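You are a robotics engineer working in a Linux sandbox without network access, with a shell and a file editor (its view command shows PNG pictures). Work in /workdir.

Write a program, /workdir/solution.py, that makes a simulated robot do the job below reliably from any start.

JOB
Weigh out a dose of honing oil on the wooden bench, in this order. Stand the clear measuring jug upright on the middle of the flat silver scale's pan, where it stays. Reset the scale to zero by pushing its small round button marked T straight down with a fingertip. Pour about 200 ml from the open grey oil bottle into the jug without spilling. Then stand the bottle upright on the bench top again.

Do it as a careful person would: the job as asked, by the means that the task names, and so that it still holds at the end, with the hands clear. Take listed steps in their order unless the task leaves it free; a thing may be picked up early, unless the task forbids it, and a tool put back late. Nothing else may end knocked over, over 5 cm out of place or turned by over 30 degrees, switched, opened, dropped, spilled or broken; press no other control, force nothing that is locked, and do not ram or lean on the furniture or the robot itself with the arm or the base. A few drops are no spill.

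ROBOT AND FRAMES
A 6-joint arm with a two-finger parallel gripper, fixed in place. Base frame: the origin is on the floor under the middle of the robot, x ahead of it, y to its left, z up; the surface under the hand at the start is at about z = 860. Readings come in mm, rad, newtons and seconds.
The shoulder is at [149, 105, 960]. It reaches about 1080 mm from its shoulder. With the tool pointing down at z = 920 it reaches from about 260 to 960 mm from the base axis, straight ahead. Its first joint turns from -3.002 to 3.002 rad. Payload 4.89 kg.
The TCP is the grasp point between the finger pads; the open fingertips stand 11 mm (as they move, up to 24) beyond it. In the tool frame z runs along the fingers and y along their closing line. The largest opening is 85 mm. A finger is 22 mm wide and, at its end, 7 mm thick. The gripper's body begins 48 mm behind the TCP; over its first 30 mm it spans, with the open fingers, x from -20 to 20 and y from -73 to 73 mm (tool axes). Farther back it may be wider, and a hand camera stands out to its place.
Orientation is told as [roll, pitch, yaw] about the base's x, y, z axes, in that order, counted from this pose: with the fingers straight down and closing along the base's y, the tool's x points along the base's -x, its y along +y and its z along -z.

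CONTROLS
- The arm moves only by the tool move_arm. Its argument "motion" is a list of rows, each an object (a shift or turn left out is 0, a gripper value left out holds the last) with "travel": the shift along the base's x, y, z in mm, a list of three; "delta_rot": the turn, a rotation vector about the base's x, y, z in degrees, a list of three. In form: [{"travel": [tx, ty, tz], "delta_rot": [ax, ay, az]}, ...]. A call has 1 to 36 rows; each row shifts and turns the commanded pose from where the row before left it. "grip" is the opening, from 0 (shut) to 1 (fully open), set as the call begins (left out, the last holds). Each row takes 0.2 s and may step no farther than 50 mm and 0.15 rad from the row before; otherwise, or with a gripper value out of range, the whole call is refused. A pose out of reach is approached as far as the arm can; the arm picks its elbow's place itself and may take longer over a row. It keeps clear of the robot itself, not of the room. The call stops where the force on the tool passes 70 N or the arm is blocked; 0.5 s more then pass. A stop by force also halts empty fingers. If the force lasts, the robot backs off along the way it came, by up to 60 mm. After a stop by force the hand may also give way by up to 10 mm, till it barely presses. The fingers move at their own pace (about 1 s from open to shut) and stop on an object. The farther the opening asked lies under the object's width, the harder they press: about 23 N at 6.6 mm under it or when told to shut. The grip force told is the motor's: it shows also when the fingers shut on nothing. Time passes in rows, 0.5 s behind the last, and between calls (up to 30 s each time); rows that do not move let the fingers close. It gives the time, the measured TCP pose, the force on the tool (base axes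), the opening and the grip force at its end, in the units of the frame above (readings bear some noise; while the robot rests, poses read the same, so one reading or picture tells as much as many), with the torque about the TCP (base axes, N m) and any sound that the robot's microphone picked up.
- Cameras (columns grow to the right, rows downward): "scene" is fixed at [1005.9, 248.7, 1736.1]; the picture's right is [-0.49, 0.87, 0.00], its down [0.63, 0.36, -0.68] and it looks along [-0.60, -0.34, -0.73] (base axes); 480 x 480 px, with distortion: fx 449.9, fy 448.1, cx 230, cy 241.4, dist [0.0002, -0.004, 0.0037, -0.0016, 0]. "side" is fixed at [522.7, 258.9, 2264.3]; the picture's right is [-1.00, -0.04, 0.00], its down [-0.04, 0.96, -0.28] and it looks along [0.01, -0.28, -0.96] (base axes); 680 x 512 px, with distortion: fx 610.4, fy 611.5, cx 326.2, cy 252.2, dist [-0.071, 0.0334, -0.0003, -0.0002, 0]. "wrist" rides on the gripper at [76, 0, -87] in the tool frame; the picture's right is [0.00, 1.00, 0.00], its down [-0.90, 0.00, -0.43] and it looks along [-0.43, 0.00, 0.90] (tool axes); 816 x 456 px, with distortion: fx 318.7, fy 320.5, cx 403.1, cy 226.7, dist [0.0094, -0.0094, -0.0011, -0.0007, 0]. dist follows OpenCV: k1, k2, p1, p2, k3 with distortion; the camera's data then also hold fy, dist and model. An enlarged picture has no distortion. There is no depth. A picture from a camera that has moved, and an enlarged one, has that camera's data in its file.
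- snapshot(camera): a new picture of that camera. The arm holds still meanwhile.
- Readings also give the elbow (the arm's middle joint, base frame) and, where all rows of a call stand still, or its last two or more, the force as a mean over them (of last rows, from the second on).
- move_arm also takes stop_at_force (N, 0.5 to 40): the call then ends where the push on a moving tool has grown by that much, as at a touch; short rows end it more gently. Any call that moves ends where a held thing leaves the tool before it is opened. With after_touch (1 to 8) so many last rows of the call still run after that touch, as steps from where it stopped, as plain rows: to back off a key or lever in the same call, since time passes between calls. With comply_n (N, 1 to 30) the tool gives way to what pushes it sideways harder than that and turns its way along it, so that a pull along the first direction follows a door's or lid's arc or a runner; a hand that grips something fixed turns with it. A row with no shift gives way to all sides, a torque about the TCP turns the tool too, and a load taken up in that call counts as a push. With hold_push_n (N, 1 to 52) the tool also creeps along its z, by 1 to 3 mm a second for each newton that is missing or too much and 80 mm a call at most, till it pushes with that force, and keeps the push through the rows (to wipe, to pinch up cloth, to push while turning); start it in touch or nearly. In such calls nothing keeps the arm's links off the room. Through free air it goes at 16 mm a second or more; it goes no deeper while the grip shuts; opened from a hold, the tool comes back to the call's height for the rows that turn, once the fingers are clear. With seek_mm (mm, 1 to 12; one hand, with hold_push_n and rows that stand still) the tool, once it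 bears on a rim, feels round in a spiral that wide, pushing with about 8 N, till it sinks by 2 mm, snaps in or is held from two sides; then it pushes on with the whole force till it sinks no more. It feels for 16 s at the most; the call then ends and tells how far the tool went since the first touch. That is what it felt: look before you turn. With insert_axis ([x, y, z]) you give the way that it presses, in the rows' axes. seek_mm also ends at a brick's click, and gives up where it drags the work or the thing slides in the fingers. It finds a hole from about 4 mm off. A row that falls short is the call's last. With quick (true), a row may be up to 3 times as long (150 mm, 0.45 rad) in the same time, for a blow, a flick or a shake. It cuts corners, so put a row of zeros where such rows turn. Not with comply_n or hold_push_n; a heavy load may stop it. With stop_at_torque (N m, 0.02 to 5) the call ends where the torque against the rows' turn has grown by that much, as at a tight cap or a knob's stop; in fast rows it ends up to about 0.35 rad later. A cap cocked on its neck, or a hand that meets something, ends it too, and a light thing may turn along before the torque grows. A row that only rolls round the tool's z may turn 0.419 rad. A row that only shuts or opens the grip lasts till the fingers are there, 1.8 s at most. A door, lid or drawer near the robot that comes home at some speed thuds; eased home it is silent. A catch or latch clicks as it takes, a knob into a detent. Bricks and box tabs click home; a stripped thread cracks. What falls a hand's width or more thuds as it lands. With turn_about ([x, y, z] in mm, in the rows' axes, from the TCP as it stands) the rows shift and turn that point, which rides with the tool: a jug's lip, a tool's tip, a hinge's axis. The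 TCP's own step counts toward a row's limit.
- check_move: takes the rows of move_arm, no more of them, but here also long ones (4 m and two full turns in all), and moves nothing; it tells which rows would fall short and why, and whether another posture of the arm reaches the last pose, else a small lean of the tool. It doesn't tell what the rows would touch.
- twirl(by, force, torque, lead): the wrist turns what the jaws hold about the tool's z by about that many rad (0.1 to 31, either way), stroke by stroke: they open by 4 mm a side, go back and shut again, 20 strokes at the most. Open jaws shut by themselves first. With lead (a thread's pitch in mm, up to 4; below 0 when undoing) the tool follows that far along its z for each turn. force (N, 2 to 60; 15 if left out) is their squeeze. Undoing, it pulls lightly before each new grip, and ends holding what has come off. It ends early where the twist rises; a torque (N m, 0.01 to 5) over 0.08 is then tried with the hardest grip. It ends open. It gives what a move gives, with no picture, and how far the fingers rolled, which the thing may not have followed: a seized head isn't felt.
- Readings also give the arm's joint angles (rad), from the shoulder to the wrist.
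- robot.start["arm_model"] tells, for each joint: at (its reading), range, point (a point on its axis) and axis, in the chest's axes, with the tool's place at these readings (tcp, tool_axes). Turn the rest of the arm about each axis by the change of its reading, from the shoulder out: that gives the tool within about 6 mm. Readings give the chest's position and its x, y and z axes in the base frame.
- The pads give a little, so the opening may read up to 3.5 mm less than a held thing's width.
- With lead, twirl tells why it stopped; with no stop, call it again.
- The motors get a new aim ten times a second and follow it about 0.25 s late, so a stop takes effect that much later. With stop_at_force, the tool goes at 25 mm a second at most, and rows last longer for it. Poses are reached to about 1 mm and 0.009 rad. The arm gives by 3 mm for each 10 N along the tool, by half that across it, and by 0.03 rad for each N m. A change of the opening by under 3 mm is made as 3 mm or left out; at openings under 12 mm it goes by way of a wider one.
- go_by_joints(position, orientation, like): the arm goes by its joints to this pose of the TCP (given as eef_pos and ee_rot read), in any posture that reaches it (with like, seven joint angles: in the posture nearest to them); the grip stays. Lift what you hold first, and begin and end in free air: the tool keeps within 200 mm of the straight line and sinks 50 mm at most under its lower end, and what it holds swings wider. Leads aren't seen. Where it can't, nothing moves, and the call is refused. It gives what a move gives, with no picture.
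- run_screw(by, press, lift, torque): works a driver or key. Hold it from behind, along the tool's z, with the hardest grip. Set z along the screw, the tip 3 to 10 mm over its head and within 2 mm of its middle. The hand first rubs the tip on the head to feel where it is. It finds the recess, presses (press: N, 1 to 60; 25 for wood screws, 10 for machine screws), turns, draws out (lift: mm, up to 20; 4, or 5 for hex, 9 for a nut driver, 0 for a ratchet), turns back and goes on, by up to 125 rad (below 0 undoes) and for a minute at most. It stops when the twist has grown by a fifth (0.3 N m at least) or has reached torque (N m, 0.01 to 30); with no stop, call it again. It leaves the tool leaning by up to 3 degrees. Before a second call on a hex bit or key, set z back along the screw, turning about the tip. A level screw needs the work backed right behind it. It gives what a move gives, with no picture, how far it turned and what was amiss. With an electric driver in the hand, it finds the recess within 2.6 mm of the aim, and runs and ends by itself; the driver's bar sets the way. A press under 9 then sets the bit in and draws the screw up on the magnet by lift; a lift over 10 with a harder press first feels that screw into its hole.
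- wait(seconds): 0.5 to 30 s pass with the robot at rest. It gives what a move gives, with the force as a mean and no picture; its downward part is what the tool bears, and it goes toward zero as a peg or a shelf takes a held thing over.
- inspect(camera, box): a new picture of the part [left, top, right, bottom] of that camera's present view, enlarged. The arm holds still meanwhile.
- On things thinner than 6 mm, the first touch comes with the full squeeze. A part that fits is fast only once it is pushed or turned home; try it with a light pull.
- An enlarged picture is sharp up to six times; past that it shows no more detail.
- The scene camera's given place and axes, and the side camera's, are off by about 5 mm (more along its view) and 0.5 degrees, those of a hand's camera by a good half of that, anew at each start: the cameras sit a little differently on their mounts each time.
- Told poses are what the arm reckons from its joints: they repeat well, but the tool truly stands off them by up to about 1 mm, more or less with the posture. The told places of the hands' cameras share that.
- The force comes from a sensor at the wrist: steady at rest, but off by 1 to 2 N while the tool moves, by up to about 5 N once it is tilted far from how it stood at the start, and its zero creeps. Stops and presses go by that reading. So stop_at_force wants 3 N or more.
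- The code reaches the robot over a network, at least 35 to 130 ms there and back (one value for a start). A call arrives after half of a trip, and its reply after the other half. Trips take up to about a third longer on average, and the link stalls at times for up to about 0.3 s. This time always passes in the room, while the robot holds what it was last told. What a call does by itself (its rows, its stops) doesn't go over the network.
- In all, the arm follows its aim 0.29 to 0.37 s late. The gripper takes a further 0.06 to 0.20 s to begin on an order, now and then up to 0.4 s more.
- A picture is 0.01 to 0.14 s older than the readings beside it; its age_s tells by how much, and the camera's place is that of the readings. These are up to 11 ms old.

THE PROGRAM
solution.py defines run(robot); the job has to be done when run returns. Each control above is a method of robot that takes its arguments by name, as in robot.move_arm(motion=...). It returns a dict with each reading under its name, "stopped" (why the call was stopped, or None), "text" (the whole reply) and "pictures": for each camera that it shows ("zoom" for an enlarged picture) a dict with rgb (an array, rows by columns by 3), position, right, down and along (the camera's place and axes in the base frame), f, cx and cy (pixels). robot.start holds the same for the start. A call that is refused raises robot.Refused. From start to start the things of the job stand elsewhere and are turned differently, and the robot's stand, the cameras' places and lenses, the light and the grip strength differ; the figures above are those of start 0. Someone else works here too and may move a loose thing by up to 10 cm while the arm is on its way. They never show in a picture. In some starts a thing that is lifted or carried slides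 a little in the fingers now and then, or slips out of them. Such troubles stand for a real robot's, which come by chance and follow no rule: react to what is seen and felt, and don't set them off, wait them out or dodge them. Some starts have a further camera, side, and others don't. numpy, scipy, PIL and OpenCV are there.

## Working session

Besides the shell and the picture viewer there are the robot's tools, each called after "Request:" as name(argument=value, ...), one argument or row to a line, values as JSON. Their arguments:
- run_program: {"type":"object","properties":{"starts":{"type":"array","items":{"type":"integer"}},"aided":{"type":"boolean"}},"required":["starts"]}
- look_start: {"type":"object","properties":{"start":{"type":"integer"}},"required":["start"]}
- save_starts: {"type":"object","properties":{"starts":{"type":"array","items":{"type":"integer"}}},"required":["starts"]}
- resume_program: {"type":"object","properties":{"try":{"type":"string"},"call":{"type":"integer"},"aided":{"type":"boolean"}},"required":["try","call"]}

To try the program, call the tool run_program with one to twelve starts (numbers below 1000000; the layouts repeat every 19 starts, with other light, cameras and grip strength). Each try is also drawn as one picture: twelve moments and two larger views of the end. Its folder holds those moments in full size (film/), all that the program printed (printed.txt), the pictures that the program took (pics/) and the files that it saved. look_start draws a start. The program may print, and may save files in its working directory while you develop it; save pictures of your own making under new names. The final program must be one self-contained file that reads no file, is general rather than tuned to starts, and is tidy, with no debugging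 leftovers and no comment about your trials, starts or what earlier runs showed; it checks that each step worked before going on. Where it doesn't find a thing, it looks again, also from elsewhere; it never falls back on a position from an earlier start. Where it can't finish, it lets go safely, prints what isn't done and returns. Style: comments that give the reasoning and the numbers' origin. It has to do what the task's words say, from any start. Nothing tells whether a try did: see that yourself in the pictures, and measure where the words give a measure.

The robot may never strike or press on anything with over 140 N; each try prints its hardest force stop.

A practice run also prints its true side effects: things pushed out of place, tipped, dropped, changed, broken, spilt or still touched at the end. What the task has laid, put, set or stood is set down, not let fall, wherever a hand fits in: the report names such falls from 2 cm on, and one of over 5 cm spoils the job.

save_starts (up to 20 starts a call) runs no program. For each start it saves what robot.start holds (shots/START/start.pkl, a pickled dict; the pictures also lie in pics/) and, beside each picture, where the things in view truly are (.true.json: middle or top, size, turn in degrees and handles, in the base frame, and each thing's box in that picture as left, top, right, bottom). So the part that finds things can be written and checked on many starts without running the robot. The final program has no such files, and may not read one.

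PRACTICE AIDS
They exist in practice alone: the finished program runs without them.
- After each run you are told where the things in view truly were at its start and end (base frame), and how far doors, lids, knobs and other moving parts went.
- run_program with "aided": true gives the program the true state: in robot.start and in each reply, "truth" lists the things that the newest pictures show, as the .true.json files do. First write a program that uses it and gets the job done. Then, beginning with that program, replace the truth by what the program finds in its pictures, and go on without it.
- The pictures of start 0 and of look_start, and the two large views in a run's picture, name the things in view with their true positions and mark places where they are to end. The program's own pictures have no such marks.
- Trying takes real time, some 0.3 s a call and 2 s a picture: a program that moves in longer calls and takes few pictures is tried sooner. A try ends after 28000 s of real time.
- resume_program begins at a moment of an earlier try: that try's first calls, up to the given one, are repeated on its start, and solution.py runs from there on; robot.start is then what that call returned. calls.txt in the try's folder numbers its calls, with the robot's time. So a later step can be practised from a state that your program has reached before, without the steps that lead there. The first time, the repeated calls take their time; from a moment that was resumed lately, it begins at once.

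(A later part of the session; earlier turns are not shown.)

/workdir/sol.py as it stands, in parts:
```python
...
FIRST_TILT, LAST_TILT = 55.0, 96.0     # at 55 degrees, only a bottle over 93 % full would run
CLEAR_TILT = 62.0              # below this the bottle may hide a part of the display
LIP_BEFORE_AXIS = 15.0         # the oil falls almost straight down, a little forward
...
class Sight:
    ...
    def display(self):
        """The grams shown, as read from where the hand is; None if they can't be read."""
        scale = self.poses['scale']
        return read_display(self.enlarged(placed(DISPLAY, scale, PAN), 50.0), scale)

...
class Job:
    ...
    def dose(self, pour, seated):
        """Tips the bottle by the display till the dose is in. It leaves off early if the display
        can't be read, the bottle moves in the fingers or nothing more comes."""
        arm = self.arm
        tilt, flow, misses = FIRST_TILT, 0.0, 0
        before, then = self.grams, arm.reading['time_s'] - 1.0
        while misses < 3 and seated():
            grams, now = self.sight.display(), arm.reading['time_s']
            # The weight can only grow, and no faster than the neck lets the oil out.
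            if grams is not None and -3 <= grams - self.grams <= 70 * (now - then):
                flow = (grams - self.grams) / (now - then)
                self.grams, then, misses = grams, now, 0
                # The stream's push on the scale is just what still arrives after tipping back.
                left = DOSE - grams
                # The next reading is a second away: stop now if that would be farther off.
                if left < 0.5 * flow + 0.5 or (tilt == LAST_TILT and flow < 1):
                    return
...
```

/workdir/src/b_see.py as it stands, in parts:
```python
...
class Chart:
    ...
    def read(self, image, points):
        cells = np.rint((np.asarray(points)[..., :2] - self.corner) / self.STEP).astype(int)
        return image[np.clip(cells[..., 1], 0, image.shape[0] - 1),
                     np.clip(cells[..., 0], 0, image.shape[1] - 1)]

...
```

```bash
cd /workdir && cat story.sh && ./story.sh runs/024_* && cat dev.py && grep -n -i "display\|dose\|tilt" runs/024_start206/log.txt | head -120
```

```text
#!/bin/bash
# one-line story of a run
for d in "$@"; do python - "$d" <<'PY'
import sys,re,numpy as np
o=[]; held=0
for l in open(sys.argv[1]+'/log.txt'):
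    w=l.split(); e=None
    if w[0].isdigit():
        who=w[1]; st='stopped' in l
        if who.startswith('grip<take'): e='|JUG' if 'place_jug' in who or 'nudge' in who or float(l.split('gap ')[1].split()[0])<10 else '|SIDE' if 'pour_once' in who else '|NECK'
        elif 'click' in l and 'press' in who: e='|click'
        elif st and who.startswith('follow<press'): e='|press-stop'
        elif st and 'carry' in who: e='carry-stop'
        elif who.startswith('grip<set_down'):
            m=re.findall(r'(jug|tle) \[.*?\] tilt (\S+) foot (\S+)',prev)
            if m and (float(m[0][1])>2 or abs(float(m[0][2])-860)>3 and abs(float(m[0][2])-878)>3): e=f'down(tilt {m[0][1]} foot {m[0][2]})'
        elif 'survey' in who and int(w[0])>8 and 'follow' in who: e='survey'
        if 'left the tool' in l: e=(e or '')+'LEFT'
        if 'thud' in l: e=(e or '')+'THUD'
        prev=l
    elif w[0]=='still' and 'False' in l: e='|moved-'+w[1]
    elif w[0]=='under': e=f'u{w[1]}'+('' if w[2]=='True' else '!')
    elif w[0]=='nudged': e='NUDGED'
    elif w[0]=='look' and '-> None' in l: e='lost-'+w[1]
    elif w[0]=='fit_held':
        v=np.array(l.split('[')[1].split(']')[0].split(),float)
        if 'seated' in last and np.linalg.norm(v)>7: e=f'h{np.linalg.norm(v):.0f}'
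    elif w[0]=='read_display':
        if 'weigh' in last or 'None' in l: e=w[1].strip('(,')+'g'
    if w[0].isdigit(): last=w[1]
    if e and (not o or o[-1]!=e): o.append(e)
print(sys.argv[1][5:],' '.join(o))
PY
done
024_start206 |JUG |press-stop |JUG |click 0g |NECK 0g |SIDE u0.33 Noneg 0g |SIDE u0.33 Noneg 0g |SIDE u0.34 Noneg 182g
024_start220 |JUG NUDGED |press-stop |JUG |click 0g |NECK 0g |SIDE u0.41 178g
024_start221 |JUG |click 0g |NECK 0g |JUG NUDGED |SIDE u0.05! |JUG 0g |click 0g |SIDE u0.4 h13 h11 h13 down(tilt 7 foot 858.0) 180g
024_start222 |JUG |click 0g |SIDE u0.39 h9 h11 h24 |JUG NUDGED |JUG 0g |click 0g |SIDE u0.39 down(tilt 4 foot 859.0) 183g
024_start223 |JUG |click 0g |NECK 0g |JUG NUDGED |SIDE u0.04! |JUG 0g |click 0g |SIDE u0.34 h13 h11 h13 h11 h13 h11 h14 104g |SIDE u0.44 down(tilt 4 foot 859.0) 183g
024_start224 |JUG |click 0g |SIDE u0.35 down(tilt 3 foot 859.0) |JUG NUDGED |JUG 180g
"""dev wrapper: logs every call, and the truth when aided"""
import sys,time,pickle,traceback; sys.path.insert(0,'/workdir')
import numpy as np, sol, os, json
START=int(os.getcwd().split('start')[-1]) if 'start' in os.getcwd() else -1
FAULT=json.load(open('/workdir/faults.json')).get(str(START),[])
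class Faulty:
    def __init__(s,r): s.r=r; s.start=r.start; s.Refused=r.Refused; s.done=False
    def __getattr__(s,n): return getattr(s.r,n)
    def move_arm(s,**k):
        who='<'.join(x.name for x in traceback.extract_stack()[::-1] if x.filename.endswith('sol.py'))
        if FAULT and not s.done and FAULT[0]=='slip' and FAULT[1] in who and 'stop_at_force' in k:
            s.done=True; rows=k['motion']; n=max(1,int(FAULT[2]*len(rows)))
            r=s.r.move_arm(**dict(k,motion=rows[:n]))
            s.r.move_arm(motion=[{}],grip=FAULT[3]); r=s.r.move_arm(motion=[{}],grip=0.0)
            print('fault at',r['eef_pos'],n,len(rows))
            return s.r.move_arm(**dict(k,motion=rows[n:])) if rows[n:] else r
        return s.r.move_arm(**k)
np.set_printoptions(precision=2,suppress=True,linewidth=200)
class Log:
    def __init__(s,r): s.r=r; s.start=r.start; s.Refused=r.Refused; s.T={}; s.n=0; s.data=[]; s.real={}; s.reads=[]; s.note(r.start); s.last=r.start; s.f=open('log.txt','w')
    def note(s,r):
        t=r.get('truth')
        if t:
            if isinstance(t,dict): t=t.get('things',t)
            s.T.update({x['name']:x for x in t})
    def __getattr__(s,name):
        def f(**k):
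            t0=time.time(); r=getattr(s.r,name)(**k); s.real.setdefault(name,[]).append(time.time()-t0); s.n+=1; s.note(r)
            who='<'.join(x.name for x in traceback.extract_stack()[-2::-1] if x.filename.endswith('sol.py') and x.name not in('run','<genexpr>','<lambda>'))[:60]
            if 'eef_pos' in r:
                s.last=r; ex=''; s.reads.append((who,{a:b for a,b in r.items() if a not in('pictures','text','truth')},dict(s.T)))
                R=sol.Rotation.from_euler('xyz',r['ee_rot']).as_matrix()@sol.DOWNWARD
                for nm in('measuring jug','honing oil bottle'):
                    t=s.T.get(nm)
                    if t and np.linalg.norm(np.array(t['centre'])-r['eef_pos'])<135: ex+=f" {nm[-3:]} {((np.array(t['centre'])-r['eef_pos'])@R).round()} tilt {t.get('tilt')} foot {t.get('foot_top_z',[0])[0]}"
                print(s.n,who,len(k.get('motion',[])),'t',r['time_s'],r['eef_pos'],'F',r.get('mean force',r['wrist_force']),'M',r['moment'],'gap',r['finger_gap'],r['finger_force'],r.get('heard',''),(r['stopped'] or '')[:70],[kk for kk in r if 'reach' in kk] or '',ex,file=s.f,flush=True)
            else:
                print(s.n,who,name,file=s.f,flush=True)
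                for p in r['pictures'].values(): s.data.append((who,p,dict(s.T),{a:s.last[a] for a in('eef_pos','ee_rot','time_s')}))
            return r
        return f
def run(robot,cls=None,save=True):
    if 'scene' not in robot.start.get('pictures',{}) or 'eef_pos' not in robot.start:
        st=dict(robot.wait(seconds=0.5)); st['pictures']={}
        for c in('wrist','scene','side'):
            try: r=robot.snapshot(camera=c); st['pictures'].update(r['pictures']); st['truth']=r.get('truth')
            except Exception as e: pass
        robot.start=st
    L=Log(Faulty(robot)); job=(cls or sol.Job)(L); t=time.time()
    fit=job.sight.look_at
    def look_at(name,guess,*a,**k):
        p=fit(name,guess,*a,**k); T=L.T.get(dict(jug='measuring jug',bottle='honing oil bottle',scale='parts scale pan')[name]); e=''
        if T and p is not None:
            c=np.array(T.get('centre') or T['top']); y=T['yaw']
            if name=='jug': c=c-16*sol.toward(y)
            e=((p-c)[:2],round(sol.wrap(p[2]-y-(90 if name=='scale' else 0),180 if name=='bottle' else 360),1))
        print('   look',name,guess,'->',p,'err',e,file=L.f,flush=True); return p
    job.sight.look_at=look_at
    f0=job.sight.fit
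    def fit2(name,view,guess):
        r=f0(name,view,guess)
        if 'dist' not in view.picture: print('   fit',name,r[0],round(r[1],2),file=L.f)
        return r
    job.sight.fit=fit2
    def logged(mod,name,fmt):
        f=getattr(mod,name)
        def g(*a,**k):
            r=f(*a,**k); print('     ',name,fmt(a,r),file=L.f,flush=True); return r
        setattr(mod,name,g)
    if FAULT and FAULT[0]=='nudge':
        st={}
        def nudge():
            if st: return
            st[1]=1; old={k:v.copy() for k,v in job.poses.items()}; tool=job.arm.tool
            job.poses['scale']=old['scale']+[FAULT[2],FAULT[3],0]; plan=job.plan_jug(); job.poses['scale']=old['scale']
            job.move(sol.RIM_HOLD,*plan); job.arm.travel(sol.overhead(tool),grip=1.0); job.poses.update(old); print('   nudged',file=L.f)
        name={'press':'press','pour':'pour_once','end':'pour_once'}[FAULT[1]]; orig=getattr(job,name)
        def wrapped(*a):
            if FAULT[1]!='end': nudge()
            orig(*a)
            if FAULT[1]=='end': job.sight.floor=sol.jug_floor(job.grams); nudge()
        setattr(job,name,wrapped)
    if FAULT and FAULT[0]=='partial':
        fh=sol.fit_held; st={}
        def fake(v,usual=None):
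            r=fh(v,usual)
            if usual is not None and job.grams>=FAULT[1] and not st: st[1]=1; return r+20
            return r
        sol.fit_held=fake
    logged(sol,'fit_held',lambda a,r:r-(a[1] if len(a)>1 else 0))
    logged(sol,'read_display',lambda a,r:(r,'tilt',round(float(np.degrees(np.arccos(np.clip(job.arm.tool[2,:3]@sol.SIDE_GRASP[2,:3],-1,1)))),1)))
    jub=job.sight.jug_under_bottle
    def under():
        le=sol.loop_evidence; e=[]
        sol.loop_evidence=lambda *a:(e.append(le(*a)),e[0])[1]
        r=jub(); sol.loop_evidence=le; print('   under',e[0].max().round(2),r,file=L.f); return r
    job.sight.jug_under_bottle=under
    w=job.sight.wide
    def still(name):
        v=w(); job.sight.wide=lambda:v; p=job.poses[name]
        r=f0(name,v,p) if name=='jug' else sol.fit_mouth(v,p); ok=sol.Sight.still_there(job.sight,name); job.sight.wide=w
        print('   still',name,r[0]-p,round(r[1],2),ok,file=L.f); return ok
    job.sight.still_there=still
    try: job.run(); print('DONE',job.grams)
    except sol.Failed as e: print('FAILED',e); traceback.print_exc(limit=-3)
    finally:
        print('robot time',L.last['time_s'],'calls',L.n,'real',round(time.time()-t),'cpu',round(time.process_time()),'offset',job.sight.offset)
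        print({k:(len(v),round(sum(v))) for k,v in L.real.items()})
        pickle.dump(L.reads,open('reads.pkl','wb'))
        if save: pickle.dump(L.data,open('pics.pkl','wb'))
28:20 follow<travel<take<move<place_jug 15 t 34.2 [619.4, -492.6, 1041.3] F [-0.2, 0.2, -0.3] M [0.0, -0.02, 0.0] gap 42.4 0.1     jug [-15.  52. 113.] tilt 0 foot 860.0
31:22 follow<take<move<place_jug 14 t 38.7 [616.6, -493.5, 972.1] F [0.3, 0.4, 0.6] M [-0.03, 0.06, 0.02] gap 42.4 0.1     jug [-17.  53.  43.] tilt 0 foot 860.0
32:23 grip<take<move<place_jug 1 t 40.2 [616.6, -493.6, 972.1] F [0.26, 0.33, 0.65] M [-0.03, 0.12, 0.04] gap 5.2 28.8     jug [-14.  53.  42.] tilt 0 foot 860.0
33:24 follow<carry<move<place_jug 4 t 41.7 [616.5, -492.0, 997.5] F [0.1, 0.9, -2.1] M [-0.12, -0.07, 0.01] gap 5.2 28.9     jug [-15.  53.  44.] tilt 1 foot 883.0
34:25 follow<carry<move<place_jug 8 t 46.6 [603.3, -384.6, 996.6] F [0.7, 0.2, -2.4] M [-0.05, 0.04, 0.0] gap 5.2 29.1     jug [-14.  52.  44.] tilt 1 foot 882.0
35:26 follow<carry<move<place_jug 8 t 52.1 [622.4, -282.8, 1014.8] F [0.2, 1.1, -1.7] M [-0.22, 0.02, 0.01] gap 5.2 29.6     jug [-15.  53.  44.] tilt 1 foot 901.0
36:27 follow<carry<move<place_jug 8 t 57.6 [689.4, -181.3, 1014.9] F [0.7, -0.2, -1.6] M [-0.02, 0.13, 0.01] gap 5.2 28.9     jug [-15.  53.  43.] tilt 1 foot 901.0
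37:28 follow<shift<set_down<move<place_jug 5 t 59.3 [689.8, -180.9, 998.1] F [0.4, 1.0, -0.4] M [-0.19, 0.12, 0.03] gap 5.2 29.6     jug [-15.  52.  43.] tilt 1 foot 884.0
38:29 follow<shift<set_down<move<place_jug 16 t 61.3 [690.1, -181.3, 989.9] F [1.3, 0.9, 0.8] M [-0.11, 0.17, 0.03] gap 5.2 29.2  stopped in row 7: the force on the tool changed by as much as was aske   jug [-15.  53.  44.] tilt 0 foot 878.0
39:30 grip<set_down<move<place_jug 1 t 62.7 [690.2, -181.3, 989.9] F [0.57, 0.92, 0.48] M [-0.07, 0.01, 0.02] gap 42.8 0.0     jug [-15.  53.  43.] tilt 0 foot 878.0
40:31 follow<set_down<move<place_jug 5 t 64.4 [687.4, -184.6, 1056.9] F [0.7, 0.8, -0.3] M [-0.08, 0.11, 0.0] gap 42.8 0.0     jug [-16.  53. 110.] tilt 0 foot 878.0
52:39 follow<press<tare 29 t 77.4 [613.0, -188.1, 939.5] F [0.6, 0.7, 1.2] M [-0.09, 0.09, 0.02] gap 0.0 25.0  stopped in row 25: the force on the tool changed by as much as was ask   jug [-105.    9.  -10.] tilt 0 foot 878.0
68:50 follow<travel<take<move<place_jug<tare 9 t 88.0 [656.5, -176.3, 1058.1] F [0.7, 0.7, 0.8] M [-0.08, 0.11, 0.02] gap 42.0 0.1     jug [-16.  56. 112.] tilt 0 foot 878.0
71:52 follow<take<move<place_jug<tare 14 t 91.7 [659.7, -171.9, 991.0] F [0.1, 0.7, 1.5] M [-0.08, 0.03, 0.02] gap 42.0 0.1     jug [-15.  54.  44.] tilt 0 foot 878.0
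72:53 grip<take<move<place_jug<tare 1 t 93.2 [659.7, -172.0, 991.1] F [0.29, 0.7, 1.55] M [-0.03, 0.03, 0.0] gap 5.2 29.4     jug [-15.  53.  43.] tilt 0 foot 878.0
73:54 follow<carry<move<place_jug<tare 3 t 94.4 [658.8, -172.4, 1014.8] F [0.8, 0.1, -2.0] M [-0.05, 0.17, 0.02] gap 5.2 28.5     jug [-15.  53.  45.] tilt 1 foot 899.0
74:55 follow<carry<move<place_jug<tare 8 t 96.7 [665.2, -172.6, 1014.6] F [0.0, 0.4, -1.7] M [-0.08, 0.05, 0.01] gap 5.2 28.7     jug [-15.  53.  45.] tilt 1 foot 900.0
75:56 follow<carry<move<place_jug<tare 8 t 99.0 [671.6, -172.0, 1015.6] F [0.4, 0.7, -1.7] M [-0.12, 0.12, 0.0] gap 5.2 29.3     jug [-15.  53.  45.] tilt 1 foot 900.0
76:57 follow<carry<move<place_jug<tare 8 t 101.2 [677.7, -171.5, 1014.3] F [0.5, 0.9, -1.2] M [-0.15, 0.13, 0.01] gap 5.2 29.5     jug [-15.  53.  45.] tilt 1 foot 899.0
77:58 follow<shift<set_down<move<place_jug<tare 5 t 102.9 [677.8, -171.8, 998.5] F [0.9, 0.3, -0.9] M [-0.06, 0.19, 0.02] gap 5.2 29.3     jug [-15.  53.  45.] tilt 1 foot 883.0
78:59 follow<shift<set_down<move<place_jug<tare 16 t 104.6 [677.7, -172.2, 991.9] F [0.5, 0.8, 0.3] M [-0.08, 0.11, 0.01] gap 5.2 29.1  stopped in row 6: the force on the tool changed by as much as was aske   jug [-15.  54.  44.] tilt 0 foot 878.0
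79:60 grip<set_down<move<place_jug<tare 1 t 106.0 [677.8, -172.2, 992.0] F [0.45, 0.74, 1.1] M [-0.09, 0.08, 0.01] gap 42.8 0.0     jug [-15.  53.  45.] tilt 0 foot 878.0
80:61 follow<set_down<move<place_jug<tare 5 t 107.7 [674.5, -175.3, 1059.1] F [1.2, 0.4, 0.0] M [-0.03, 0.18, 0.0] gap 42.8 0.0     jug [-15.  54. 113.] tilt 0 foot 878.0
97:72 follow<press<tare 29 t 124.9 [612.9, -188.4, 909.1] F [0.9, 0.3, 0.7] M [-0.03, 0.12, 0.0] gap 0.0 25.1     jug [-123.  -13.  -41.] tilt 0 foot 878.0
98:73 press<tare 16 t 128.6 [612.3, -187.8, 914.3] F [0.9, 0.8, 0.3] M [-0.1, 0.13, -0.01] gap 0.0 24.6 click    jug [-123.  -14.  -36.] tilt 0 foot 878.0
115:84 enlarged<display<weigh<tare inspect
116:      read_display (0, 'tilt', 60.2)
125:90 follow<take<move<pour_oil 13 t 146.7 [489.8, -45.2, 1076.4] F [0.2, 0.1, 1.2] M [0.01, 0.04, 0.01] gap 84.8 0.1     tle [  0.  -0. 105.] tilt 0 foot 860.0
126:91 grip<take<move<pour_oil 1 t 148.5 [489.9, -45.1, 1076.7] F [0.74, 0.71, 1.34] M [-0.04, 0.05, 0.01] gap 37.6 30.9     tle [  0.  -0. 105.] tilt 0 foot 860.0
127:92 follow<carry<move<pour_oil 3 t 149.9 [489.3, -45.4, 1094.1] F [0.5, 0.4, -8.2] M [-0.02, 0.06, -0.02] gap 34.1 30.8     tle [  1.   1. 111.] tilt 1 foot 870.0
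128:93 follow<carry<move<pour_oil 8 t 152.2 [489.9, -44.6, 1094.2] F [0.4, 0.6, -9.3] M [-0.05, 0.06, -0.01] gap 34.1 30.8     tle [  1.   1. 111.] tilt 0 foot 871.0
129:94 follow<carry<move<pour_oil 8 t 154.4 [489.4, -44.9, 1093.7] F [0.3, 0.5, -9.2] M [-0.03, 0.04, -0.01] gap 34.1 30.7     tle [  1.   1. 112.] tilt 1 foot 870.0
130:95 follow<carry<move<pour_oil 8 t 156.7 [489.0, -45.1, 1093.8] F [0.2, 0.4, -8.7] M [-0.04, 0.01, 0.01] gap 34.1 30.9     tle [  0.   1. 112.] tilt 1 foot 870.0
131:96 follow<shift<set_down<move<pour_oil 3 t 158.0 [489.3, -45.4, 1083.4] F [0.7, 0.6, -7.9] M [-0.07, 0.09, 0.02] gap 34.1 30.8     tle [  0.   1. 111.] tilt 1 foot 860.0
132:97 follow<shift<set_down<move<pour_oil 16 t 159.2 [489.3, -45.5, 1083.4] F [0.8, 0.7, -7.8] M [-0.05, 0.11, 0.02] gap 34.1 31.1  stopped in row 3: the force on the tool changed by as much as was aske   tle [  0.   1. 111.] tilt 1 foot 860.0
133:98 grip<set_down<move<pour_oil 1 t 160.9 [489.1, -45.3, 1083.5] F [0.23, 1.21, -0.67] M [-0.15, -0.01, 0.01] gap 85.2 0.1     tle [  1.   2. 112.] tilt 0 foot 860.0
155:112 enlarged<display<weigh<pour_oil inspect
156:      read_display (0, 'tilt', 60.5)
160:115 follow<travel<take<pour_once<pour_oil 5 t 177.4 [445.4, -132.5, 1025.5] F [4.8, -1.5, -1.1] M [0.42, 0.14, 0.76] gap 85.2 0.0     tle [-18.   0. 110.] tilt 0 foot 860.0
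163:117 follow<take<pour_once<pour_oil 1 t 178.3 [446.1, -131.7, 991.2] F [4.7, -1.6, -1.0] M [0.41, 0.13, 0.77] gap 85.2 0.1     tle [14. -0. 97.] tilt 0 foot 860.0
164:118 follow<take<pour_once<pour_oil 18 t 182.8 [481.6, -60.7, 961.5] F [4.2, -1.6, -1.2] M [0.44, 0.09, 0.69] gap 85.2 0.1  stopped in row 18: the force on the tool changed by as much as was ask   tle [15. -1. 13.] tilt 0 foot 860.0
165:119 grip<take<pour_once<pour_oil 1 t 184.9 [480.8, -60.5, 961.8] F [4.28, -1.25, -0.59] M [0.34, 0.14, 0.64] gap 57.2 30.6     tle [15.  0. 14.] tilt 0 foot 860.0
168:121 follow<carry<pour_once<pour_oil 4 t 186.7 [480.6, -59.9, 985.4] F [4.3, -0.9, -11.0] M [0.33, 0.14, 0.67] gap 57.2 30.2     tle [15. -1. 14.] tilt 0 foot 883.0
169:122 follow<carry<pour_once<pour_oil 8 t 188.9 [488.2, -71.7, 986.1] F [3.7, -1.3, -10.2] M [0.24, 0.18, 0.62] gap 57.2 30.4     tle [15.  0. 13.] tilt 0 foot 884.0
170:123 follow<carry<pour_once<pour_oil 8 t 191.4 [498.2, -83.1, 986.7] F [3.7, -1.5, -10.0] M [0.24, 0.17, 0.63] gap 57.2 30.9     tle [15.  0. 14.] tilt 0 foot 885.0
171:124 follow<carry<pour_once<pour_oil 8 t 193.7 [507.0, -93.5, 985.9] F [4.1, -0.7, -10.1] M [0.21, 0.2, 0.59] gap 57.2 31.4     tle [16.  1. 14.] tilt 0 foot 884.0
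174:126 follow<tip<pour_once<pour_oil 23 t 199.1 [587.4, -111.0, 1078.4] F [1.9, 0.4, -9.3] M [-0.06, 0.14, 0.2] gap 57.2 30.6     tle [16.  0. 14.] tilt 54 foot 958.0
177:128 wide<seated<dose<pour_once<pour_oil snapshot
179:129 enlarged<display<dose<pour_once<pour_oil inspect
180:      read_display (None, 'tilt', 54.7)
181:130 follow<tip<dose<pour_once<pour_oil 1 t 200.4 [585.4, -111.0, 1079.6] F [2.8, 0.3, -9.4] M [-0.01, 0.22, 0.28] gap 57.2 30.9     tle [16. -0. 14.] tilt 57 foot 960.0
182:131 wide<seated<dose<pour_once<pour_oil snapshot
184:132 enlarged<display<dose<pour_once<pour_oil inspect
185:      read_display (9, 'tilt', 57.1)
186:133 follow<tip<dose<pour_once<pour_oil 1 t 201.5 [585.3, -111.5, 1079.6] F [2.9, -0.1, -9.7] M [0.04, 0.22, 0.3] gap 57.2 31.5     tle [16. -1. 14.] tilt 57 foot 961.0
187:134 wide<seated<dose<pour_once<pour_oil snapshot
189:135 enlarged<display<dose<pour_once<pour_oil inspect
190:      read_display (0, 'tilt', 57.9)
191:136 follow<tip<dose<pour_once<pour_oil 1 t 202.6 [584.3, -110.0, 1079.3] F [2.4, 0.2, -9.2] M [-0.05, 0.19, 0.26] gap 57.2 30.7     tle [15. -0. 13.] tilt 60 foot 963.0
192:137 wide<seated<dose<pour_once<pour_oil snapshot
194:138 enlarged<display<dose<pour_once<pour_oil inspect
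195:      read_display (0, 'tilt', 60.1)
196:139 follow<tip<dose<pour_once<pour_oil 1 t 203.7 [582.2, -110.1, 1081.3] F [3.3, 0.4, -9.7] M [-0.03, 0.27, 0.34] gap 57.2 30.5     tle [16.  0. 14.] tilt 61 foot 966.0
197:140 wide<seated<dose<pour_once<pour_oil snapshot
199:141 enlarged<display<dose<pour_once<pour_oil inspect
200:      read_display (0, 'tilt', 61.9)
201:142 follow<tip<dose<pour_once<pour_oil 1 t 204.8 [583.9, -110.9, 1079.5] F [1.7, 0.2, -8.6] M [-0.11, 0.14, 0.21] gap 57.2 31.0     tle [16.  0. 13.] tilt 60 foot 963.0
202:143 wide<seated<dose<pour_once<pour_oil snapshot
204:144 enlarged<display<dose<pour_once<pour_oil inspect
205:      read_display (0, 'tilt', 60.7)
206:145 follow<tip<dose<pour_once<pour_oil 1 t 206.0 [582.3, -109.9, 1080.9] F [1.6, -0.4, -9.6] M [0.07, 0.1, 0.22] gap 57.2 31.1     tle [16.  0. 13.] tilt 62 foot 966.0
207:146 wide<seated<dose<pour_once<pour_oil snapshot
209:147 enlarged<display<dose<pour_once<pour_oil inspect
210:      read_display (0, 'tilt', 62.4)
211:148 follow<tip<dose<pour_once<pour_oil 1 t 207.1 [583.4, -109.8, 1079.6] F [2.3, -0.7, -9.5] M [0.08, 0.16, 0.29] gap 57.2 30.9     tle [15.  0. 13.] tilt 60 foot 963.0
212:149 wide<seated<dose<pour_once<pour_oil snapshot
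214:150 enlarged<display<dose<pour_once<pour_oil inspect
215:      read_display (0, 'tilt', 61.2)
216:151 follow<tip<dose<pour_once<pour_oil 1 t 208.2 [582.4, -110.0, 1081.2] F [2.4, -0.8, -9.7] M [0.09, 0.17, 0.29] gap 57.2 30.8     tle [16.  0. 14.] tilt 62 foot 966.0
217:152 wide<seated<dose<pour_once<pour_oil snapshot
219:153 enlarged<display<dose<pour_once<pour_oil inspect
220:      read_display (0, 'tilt', 62.7)
221:154 follow<tip<dose<pour_once<pour_oil 1 t 209.3 [583.4, -110.8, 1080.6] F [2.0, 0.1, -9.9] M [-0.03, 0.14, 0.25] gap 57.2 30.8     tle [15.  0. 13.] tilt 61 foot 965.0
222:155 follow<tip<pour_once<pour_oil 24 t 214.7 [507.1, -94.0, 986.1] F [4.0, -1.6, -10.3] M [0.27, 0.17, 0.65] gap 57.2 30.3     tle [16.  0. 14.] tilt 2 foot 883.0
223:156 follow<shift<set_down<pour_once<pour_oil 5 t 216.4 [506.5, -94.4, 968.6] F [4.1, -1.6, -9.4] M [0.19, 0.23, 0.66] gap 57.2 30.8     tle [15.  0. 14.] tilt 2 foot 865.0
224:157 follow<shift<set_down<pour_once<pour_oil 16 t 218.1 [507.3, -94.1, 963.0] F [3.5, -1.9, -9.4] M [0.2, 0.2, 0.63] gap 57.2 31.1  stopped in row 5: the force on the tool changed by as much as was aske   tle [16. -1. 13.] tilt 1 foot 860.0
225:158 grip<set_down<pour_once<pour_oil 1 t 219.7 [507.3, -94.1, 963.1] F [4.12, -1.07, -2.83] M [0.38, 0.07, 0.62] gap 85.2 0.1     tle [14.  0. 16.] tilt 0 foot 860.0
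226:159 follow<set_down<pour_once<pour_oil 6 t 221.6 [461.0, -159.2, 992.2] F [4.1, -1.0, -1.5] M [0.43, 0.04, 0.61] gap 85.2 0.1     tle [ 14.   1. 101.] tilt 0 foot 860.0
247:172 enlarged<display<weigh<pour_oil inspect
248:      read_display (0, 'tilt', 60.6)
252:175 follow<travel<take<pour_once<pour_oil 5 t 238.4 [462.5, -157.4, 1025.8] F [3.3, -1.2, -1.6] M [0.46, 0.0, 0.56] gap 85.2 0.1     tle [-18.   0. 110.] tilt 0 foot 860.0
255:177 follow<take<pour_once<pour_oil 1 t 239.3 [462.9, -156.6, 991.0] F [4.6, -2.0, -1.2] M [0.42, 0.09, 0.73] gap 85.2 0.1     tle [14.  0. 98.] tilt 0 foot 860.0
256:178 follow<take<pour_once<pour_oil 18 t 243.9 [510.6, -92.0, 961.7] F [3.9, -1.5, -1.0] M [0.38, 0.07, 0.65] gap 85.2 0.1  stopped in row 18: the force on the tool changed by as much as was ask   tle [15. -2. 14.] tilt 0 foot 860.0
257:179 grip<take<pour_once<pour_oil 1 t 246.1 [510.4, -91.9, 961.7] F [3.78, -1.34, -0.79] M [0.42, -0.01, 0.75] gap 57.2 31.4     tle [15. -0. 14.] tilt 0 foot 860.0
260:181 follow<carry<pour_once<pour_oil 4 t 247.9 [509.2, -92.0, 986.3] F [3.4, -0.8, -10.5] M [0.31, 0.1, 0.5] gap 57.2 31.1     tle [15.  0. 14.] tilt 1 foot 884.0
261:182 follow<carry<pour_once<pour_oil 8 t 250.2 [507.9, -92.9, 985.4] F [4.2, -0.4, -10.1] M [0.21, 0.19, 0.57] gap 57.2 30.7     tle [15. -0. 14.] tilt 0 foot 883.0
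262:183 follow<carry<pour_once<pour_oil 8 t 252.6 [507.4, -93.7, 986.6] F [3.8, -1.7, -10.3] M [0.29, 0.16, 0.63] gap 57.2 30.4     tle [15.  0. 14.] tilt 0 foot 884.0
263:184 follow<carry<pour_once<pour_oil 8 t 254.8 [506.5, -94.3, 985.7] F [3.8, -1.4, -10.0] M [0.24, 0.17, 0.61] gap 57.2 30.8     tle [16. -0. 14.] tilt 1 foot 883.0
266:186 follow<tip<pour_once<pour_oil 23 t 260.2 [587.9, -112.1, 1078.1] F [1.5, -0.4, -9.2] M [0.01, 0.11, 0.19] gap 57.2 30.8     tle [15. -0. 14.] tilt 54 foot 957.0
269:188 wide<seated<dose<pour_once<pour_oil snapshot
271:189 enlarged<display<dose<pour_once<pour_oil inspect
272:      read_display (None, 'tilt', 54.9)
273:190 follow<tip<dose<pour_once<pour_oil 1 t 261.4 [585.9, -111.4, 1079.3] F [2.7, -0.5, -9.4] M [0.05, 0.21, 0.31] gap 57.2 31.1     tle [15.  1. 14.] tilt 56 foot 959.0
274:191 wide<seated<dose<pour_once<pour_oil snapshot
276:192 enlarged<display<dose<pour_once<pour_oil inspect
277:      read_display (9, 'tilt', 57.1)
278:193 follow<tip<dose<pour_once<pour_oil 1 t 262.5 [585.1, -111.4, 1079.4] F [2.2, -0.3, -8.7] M [-0.02, 0.18, 0.26] gap 57.2 30.3     tle [15.  1. 14.] tilt 57 foot 960.0
279:194 wide<seated<dose<pour_once<pour_oil snapshot
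281:195 enlarged<display<dose<pour_once<pour_oil inspect
282:      read_display (0, 'tilt', 58.2)
283:196 follow<tip<dose<pour_once<pour_oil 1 t 263.6 [583.9, -110.3, 1078.6] F [2.8, -0.6, -10.0] M [0.11, 0.21, 0.31] gap 57.2 30.7     tle [15. -0. 14.] tilt 58 foot 960.0
284:197 wide<seated<dose<pour_once<pour_oil snapshot
286:198 enlarged<display<dose<pour_once<pour_oil inspect
287:      read_display (0, 'tilt', 60.0)
288:199 follow<tip<dose<pour_once<pour_oil 1 t 264.7 [582.4, -111.5, 1080.5] F [2.8, -0.7, -9.6] M [0.08, 0.21, 0.31] gap 57.2 30.7     tle [15. -0. 14.] tilt 60 foot 964.0
289:200 wide<seated<dose<pour_once<pour_oil snapshot
291:201 enlarged<display<dose<pour_once<pour_oil inspect
292:      read_display (0, 'tilt', 62.1)
293:202 follow<tip<dose<pour_once<pour_oil 1 t 265.8 [584.0, -110.3, 1079.2] F [2.2, -0.5, -9.2] M [0.01, 0.16, 0.26] gap 57.2 30.5     tle [16. -0. 13.] tilt 58 foot 962.0
294:203 wide<seated<dose<pour_once<pour_oil snapshot
```

```bash
cd /workdir && cat > t40.py <<'EOF'
import glob,re
import numpy as np
first=[];odd=[]
for d in sorted(glob.glob('runs/0[12]*_start*')):
    try: L=open(d+'/log.txt').read().split('\n')
    except: continue
    seq=[];last=''
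    for l in L:
        w=l.split()
        if not w: continue
        if w[0].isdigit(): last=w[1]
        if w[0]=='read_display' and 'dose' in last:
            m=re.match(r"\s*read_display \((\w+), 'tilt', (\S+)\)",l)
            if m: seq.append((None if m[1]=='None' else int(m[1]),float(m[2])))
    if not seq: continue
    f=next((t for g,t in seq if g and g>1),None)
    first.append(f)
    n=[(g,t) for g,t in seq if g is None]
    bad=[(seq[i-1],seq[i]) for i in range(1,len(seq)) if seq[i][0] is not None and seq[i-1][0] is not None and seq[i][0]<seq[i-1][0]-3]
    print(d[5:],'first',f,'last',seq[-1],'none',[t for g,t in n],bad[:3])
print(np.sort([f for f in first if f]))
EOF
python t40.py | cut -c1-200
```

```text
018_start1 first 75.1 last (176, 81.3) none [] []
018_start2 first 74.8 last (171, 82.0) none [] []
018_start3 first 74.9 last (178, 81.6) none [] []
018_start4 first 79.1 last (173, 84.8) none [54.6, 57.3, 58.8] []
019_start10 first 74.9 last (182, 82.0) none [] []
019_start11 first 75.1 last (177, 82.3) none [] []
019_start5 first 75.3 last (184, 81.6) none [] []
019_start6 first 75.0 last (180, 82.6) none [] []
019_start7 first 75.0 last (184, 82.0) none [] []
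019_start8 first 79.0 last (183, 84.5) none [54.7, 57.4] []
019_start9 first 77.2 last (178, 82.7) none [] []
020_start0 first 75.3 last (179, 82.1) none [] []
020_start12 first 78.9 last (179, 84.9) none [] []
020_start13 first 74.9 last (182, 81.6) none [] []
020_start14 first 74.9 last (180, 81.7) none [] []
020_start15 first 75.3 last (186, 81.9) none [] []
020_start16 first 75.1 last (180, 82.2) none [] []
020_start17 first 77.3 last (178, 84.2) none [] []
020_start18 first 74.9 last (180, 82.3) none [] []
022_start190 first 79.1 last (184, 84.5) none [] []
022_start191 first 74.8 last (185, 82.1) none [] []
022_start192 first 76.9 last (181, 83.1) none [] []
022_start193 first 77.1 last (178, 84.6) none [] []
022_start194 first 75.2 last (182, 82.3) none [54.7] [((73, 79.0), (5, 54.6))]
022_start195 first 78.9 last (179, 85.9) none [54.7, 57.3] []
022_start196 first 76.8 last (178, 83.0) none [] []
022_start197 first 77.2 last (177, 82.4) none [] []
023_start200 first 75.0 last (178, 82.7) none [] []
023_start201 first 79.2 last (185, 85.9) none [] []
023_start202 first 75.0 last (180, 81.9) none [] []
023_start203 first 79.1 last (177, 85.2) none [] []
023_start204 first 75.0 last (182, 81.8) none [] []
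023_start205 first 75.3 last (180, 82.4) none [] []
023_start207 first 75.2 last (180, 82.3) none [] []
023_start208 first 78.8 last (177, 85.7) none [] []
023_start209 first 78.8 last (181, 84.6) none [] []
023_start210 first 79.1 last (180, 85.6) none [] []
023_start211 first 74.8 last (182, 82.5) none [] []
024_start206 first 57.1 last (180, 82.6) none [54.7, 54.9, 54.8, 57.3] [((9, 57.1), (0, 57.9)), ((9, 57.1), (0, 58.2))]
024_start220 first 75.0 last (177, 82.6) none [] []
024_start221 first 81.0 last (180, 87.1) none [] []
024_start222 first 77.0 last (183, 85.6) none [] []
024_start223 first 77.3 last (178, 84.9) none [] []
024_start224 first 75.0 last (179, 82.2) none [] []
[57.1 74.8 74.8 74.8 74.9 74.9 74.9 74.9 74.9 75.  75.  75.  75.  75.
 75.  75.  75.1 75.1 75.1 75.2 75.2 75.3 75.3 75.3 75.3 76.8 76.9 77.
 77.1 77.2 77.2 77.3 77.3 78.8 78.8 78.9 78.9 79.  79.1 79.1 79.1 79.1
 79.2 81. ]
```

```bash
cd /workdir; ./story.sh runs/018_* runs/019_* runs/020_* runs/023_* | cut -c1-220
```

```text
018_start1 |click 0g 175g
018_start2 |moved-jug |click 0g 172g
018_start3 |click 0g 178g
018_start4 |click 0g h17 0g Noneg down(tilt 5 foot 859.0) 175g
019_start10 |click 0g 183g
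019_start11 |click 0g 180g
019_start12 down(tilt 32 foot 844.0) lost-jug survey lost-jug survey
019_start5 |click 0g 183g
019_start6 |click 0g h12 h11 h12 h16 down(tilt 7 foot 858.0) 0g h24 0g h12 h16 down(tilt 3 foot 860.0) 0g 183g
019_start7 |click 0g 185g
019_start8 |moved-jug |click 0g Noneg 183g
019_start9 |click 0g 178g
020_start0 |JUG |click 0g |SIDE 179g
020_start12 |JUG |click 0g |NECK |SIDE 178g
020_start13 |moved-jug |JUG |click 0g |SIDE 181g
020_start14 |moved-jug |JUG |click 0g |NECK |SIDE 180g
020_start15 |JUG |click 0g |SIDE 186g
020_start16 |moved-jug |JUG |click 0g |NECK |SIDE h15 0g |SIDE 180g
020_start17 |JUG |click 0g |SIDE 178g
020_start18 |JUG |click 0g |NECK |SIDE 0g |SIDE 181g
023_start200 |JUG |click 0g |NECK |SIDE 179g
023_start201 |JUG |click 0g |NECK |SIDE 186g
023_start202 |JUG |click 0g |NECK |SIDE 180g
023_start203 |JUG |click 0g |SIDE down(tilt 4 foot 859.0) 177g
023_start204 |JUG |click 0g |NECK |SIDE 181g
023_start205 |JUG |click 0g |SIDE 181g
023_start206 |JUG |press-stop Noneg
023_start207 |JUG |click 0g |SIDE 181g
023_start208 |moved-jug |JUG |click 0g |NECK |SIDE h9 h10 h9 down(tilt 8 foot 857.0) 179g
023_start209 |JUG |click 0g |SIDE 180g
023_start210 |moved-jug |JUG |click 0g |NECK |SIDE down(tilt 3 foot 860.0) 180g
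023_start211 |JUG |click 0g |NECK |SIDE 183g
```

```bash
cd /workdir && python - <<'EOF'
def sub(f,a,b):
    s=open(f).read(); assert s.count(a)==1,(f,a,s.count(a)); open(f,'w').write(s.replace(a,b))
sub('src/g_job.py',"""            grams, now = self.sight.display(), arm.reading['time_s']
""","""            grams = self.sight.display() if tilt >= CLEAR_TILT else None
            now = arm.reading['time_s']
""")
sub('src/e_plan.py',"CLEAR_TILT = 62.0              # below this the bottle may hide a part of the display",
"CLEAR_TILT = 62.0              # below this the bottle may hide half a digit, which then misleads")
EOF
python build.py && echo "{}" > faults.json
awk 'length>100' sol.py | head; python -m pyflakes sol.py 2>&1 | head; grep -n "misses" src/g_job.py
```

```text
python3.13: No module named pyflakes
254:        tilt, flow, misses = FIRST_TILT, 0.0, 0
256:        while misses < 3 and seated():
262:                self.grams, then, misses = grams, now, 0
278:                step, misses = -1.5, misses + 1
```

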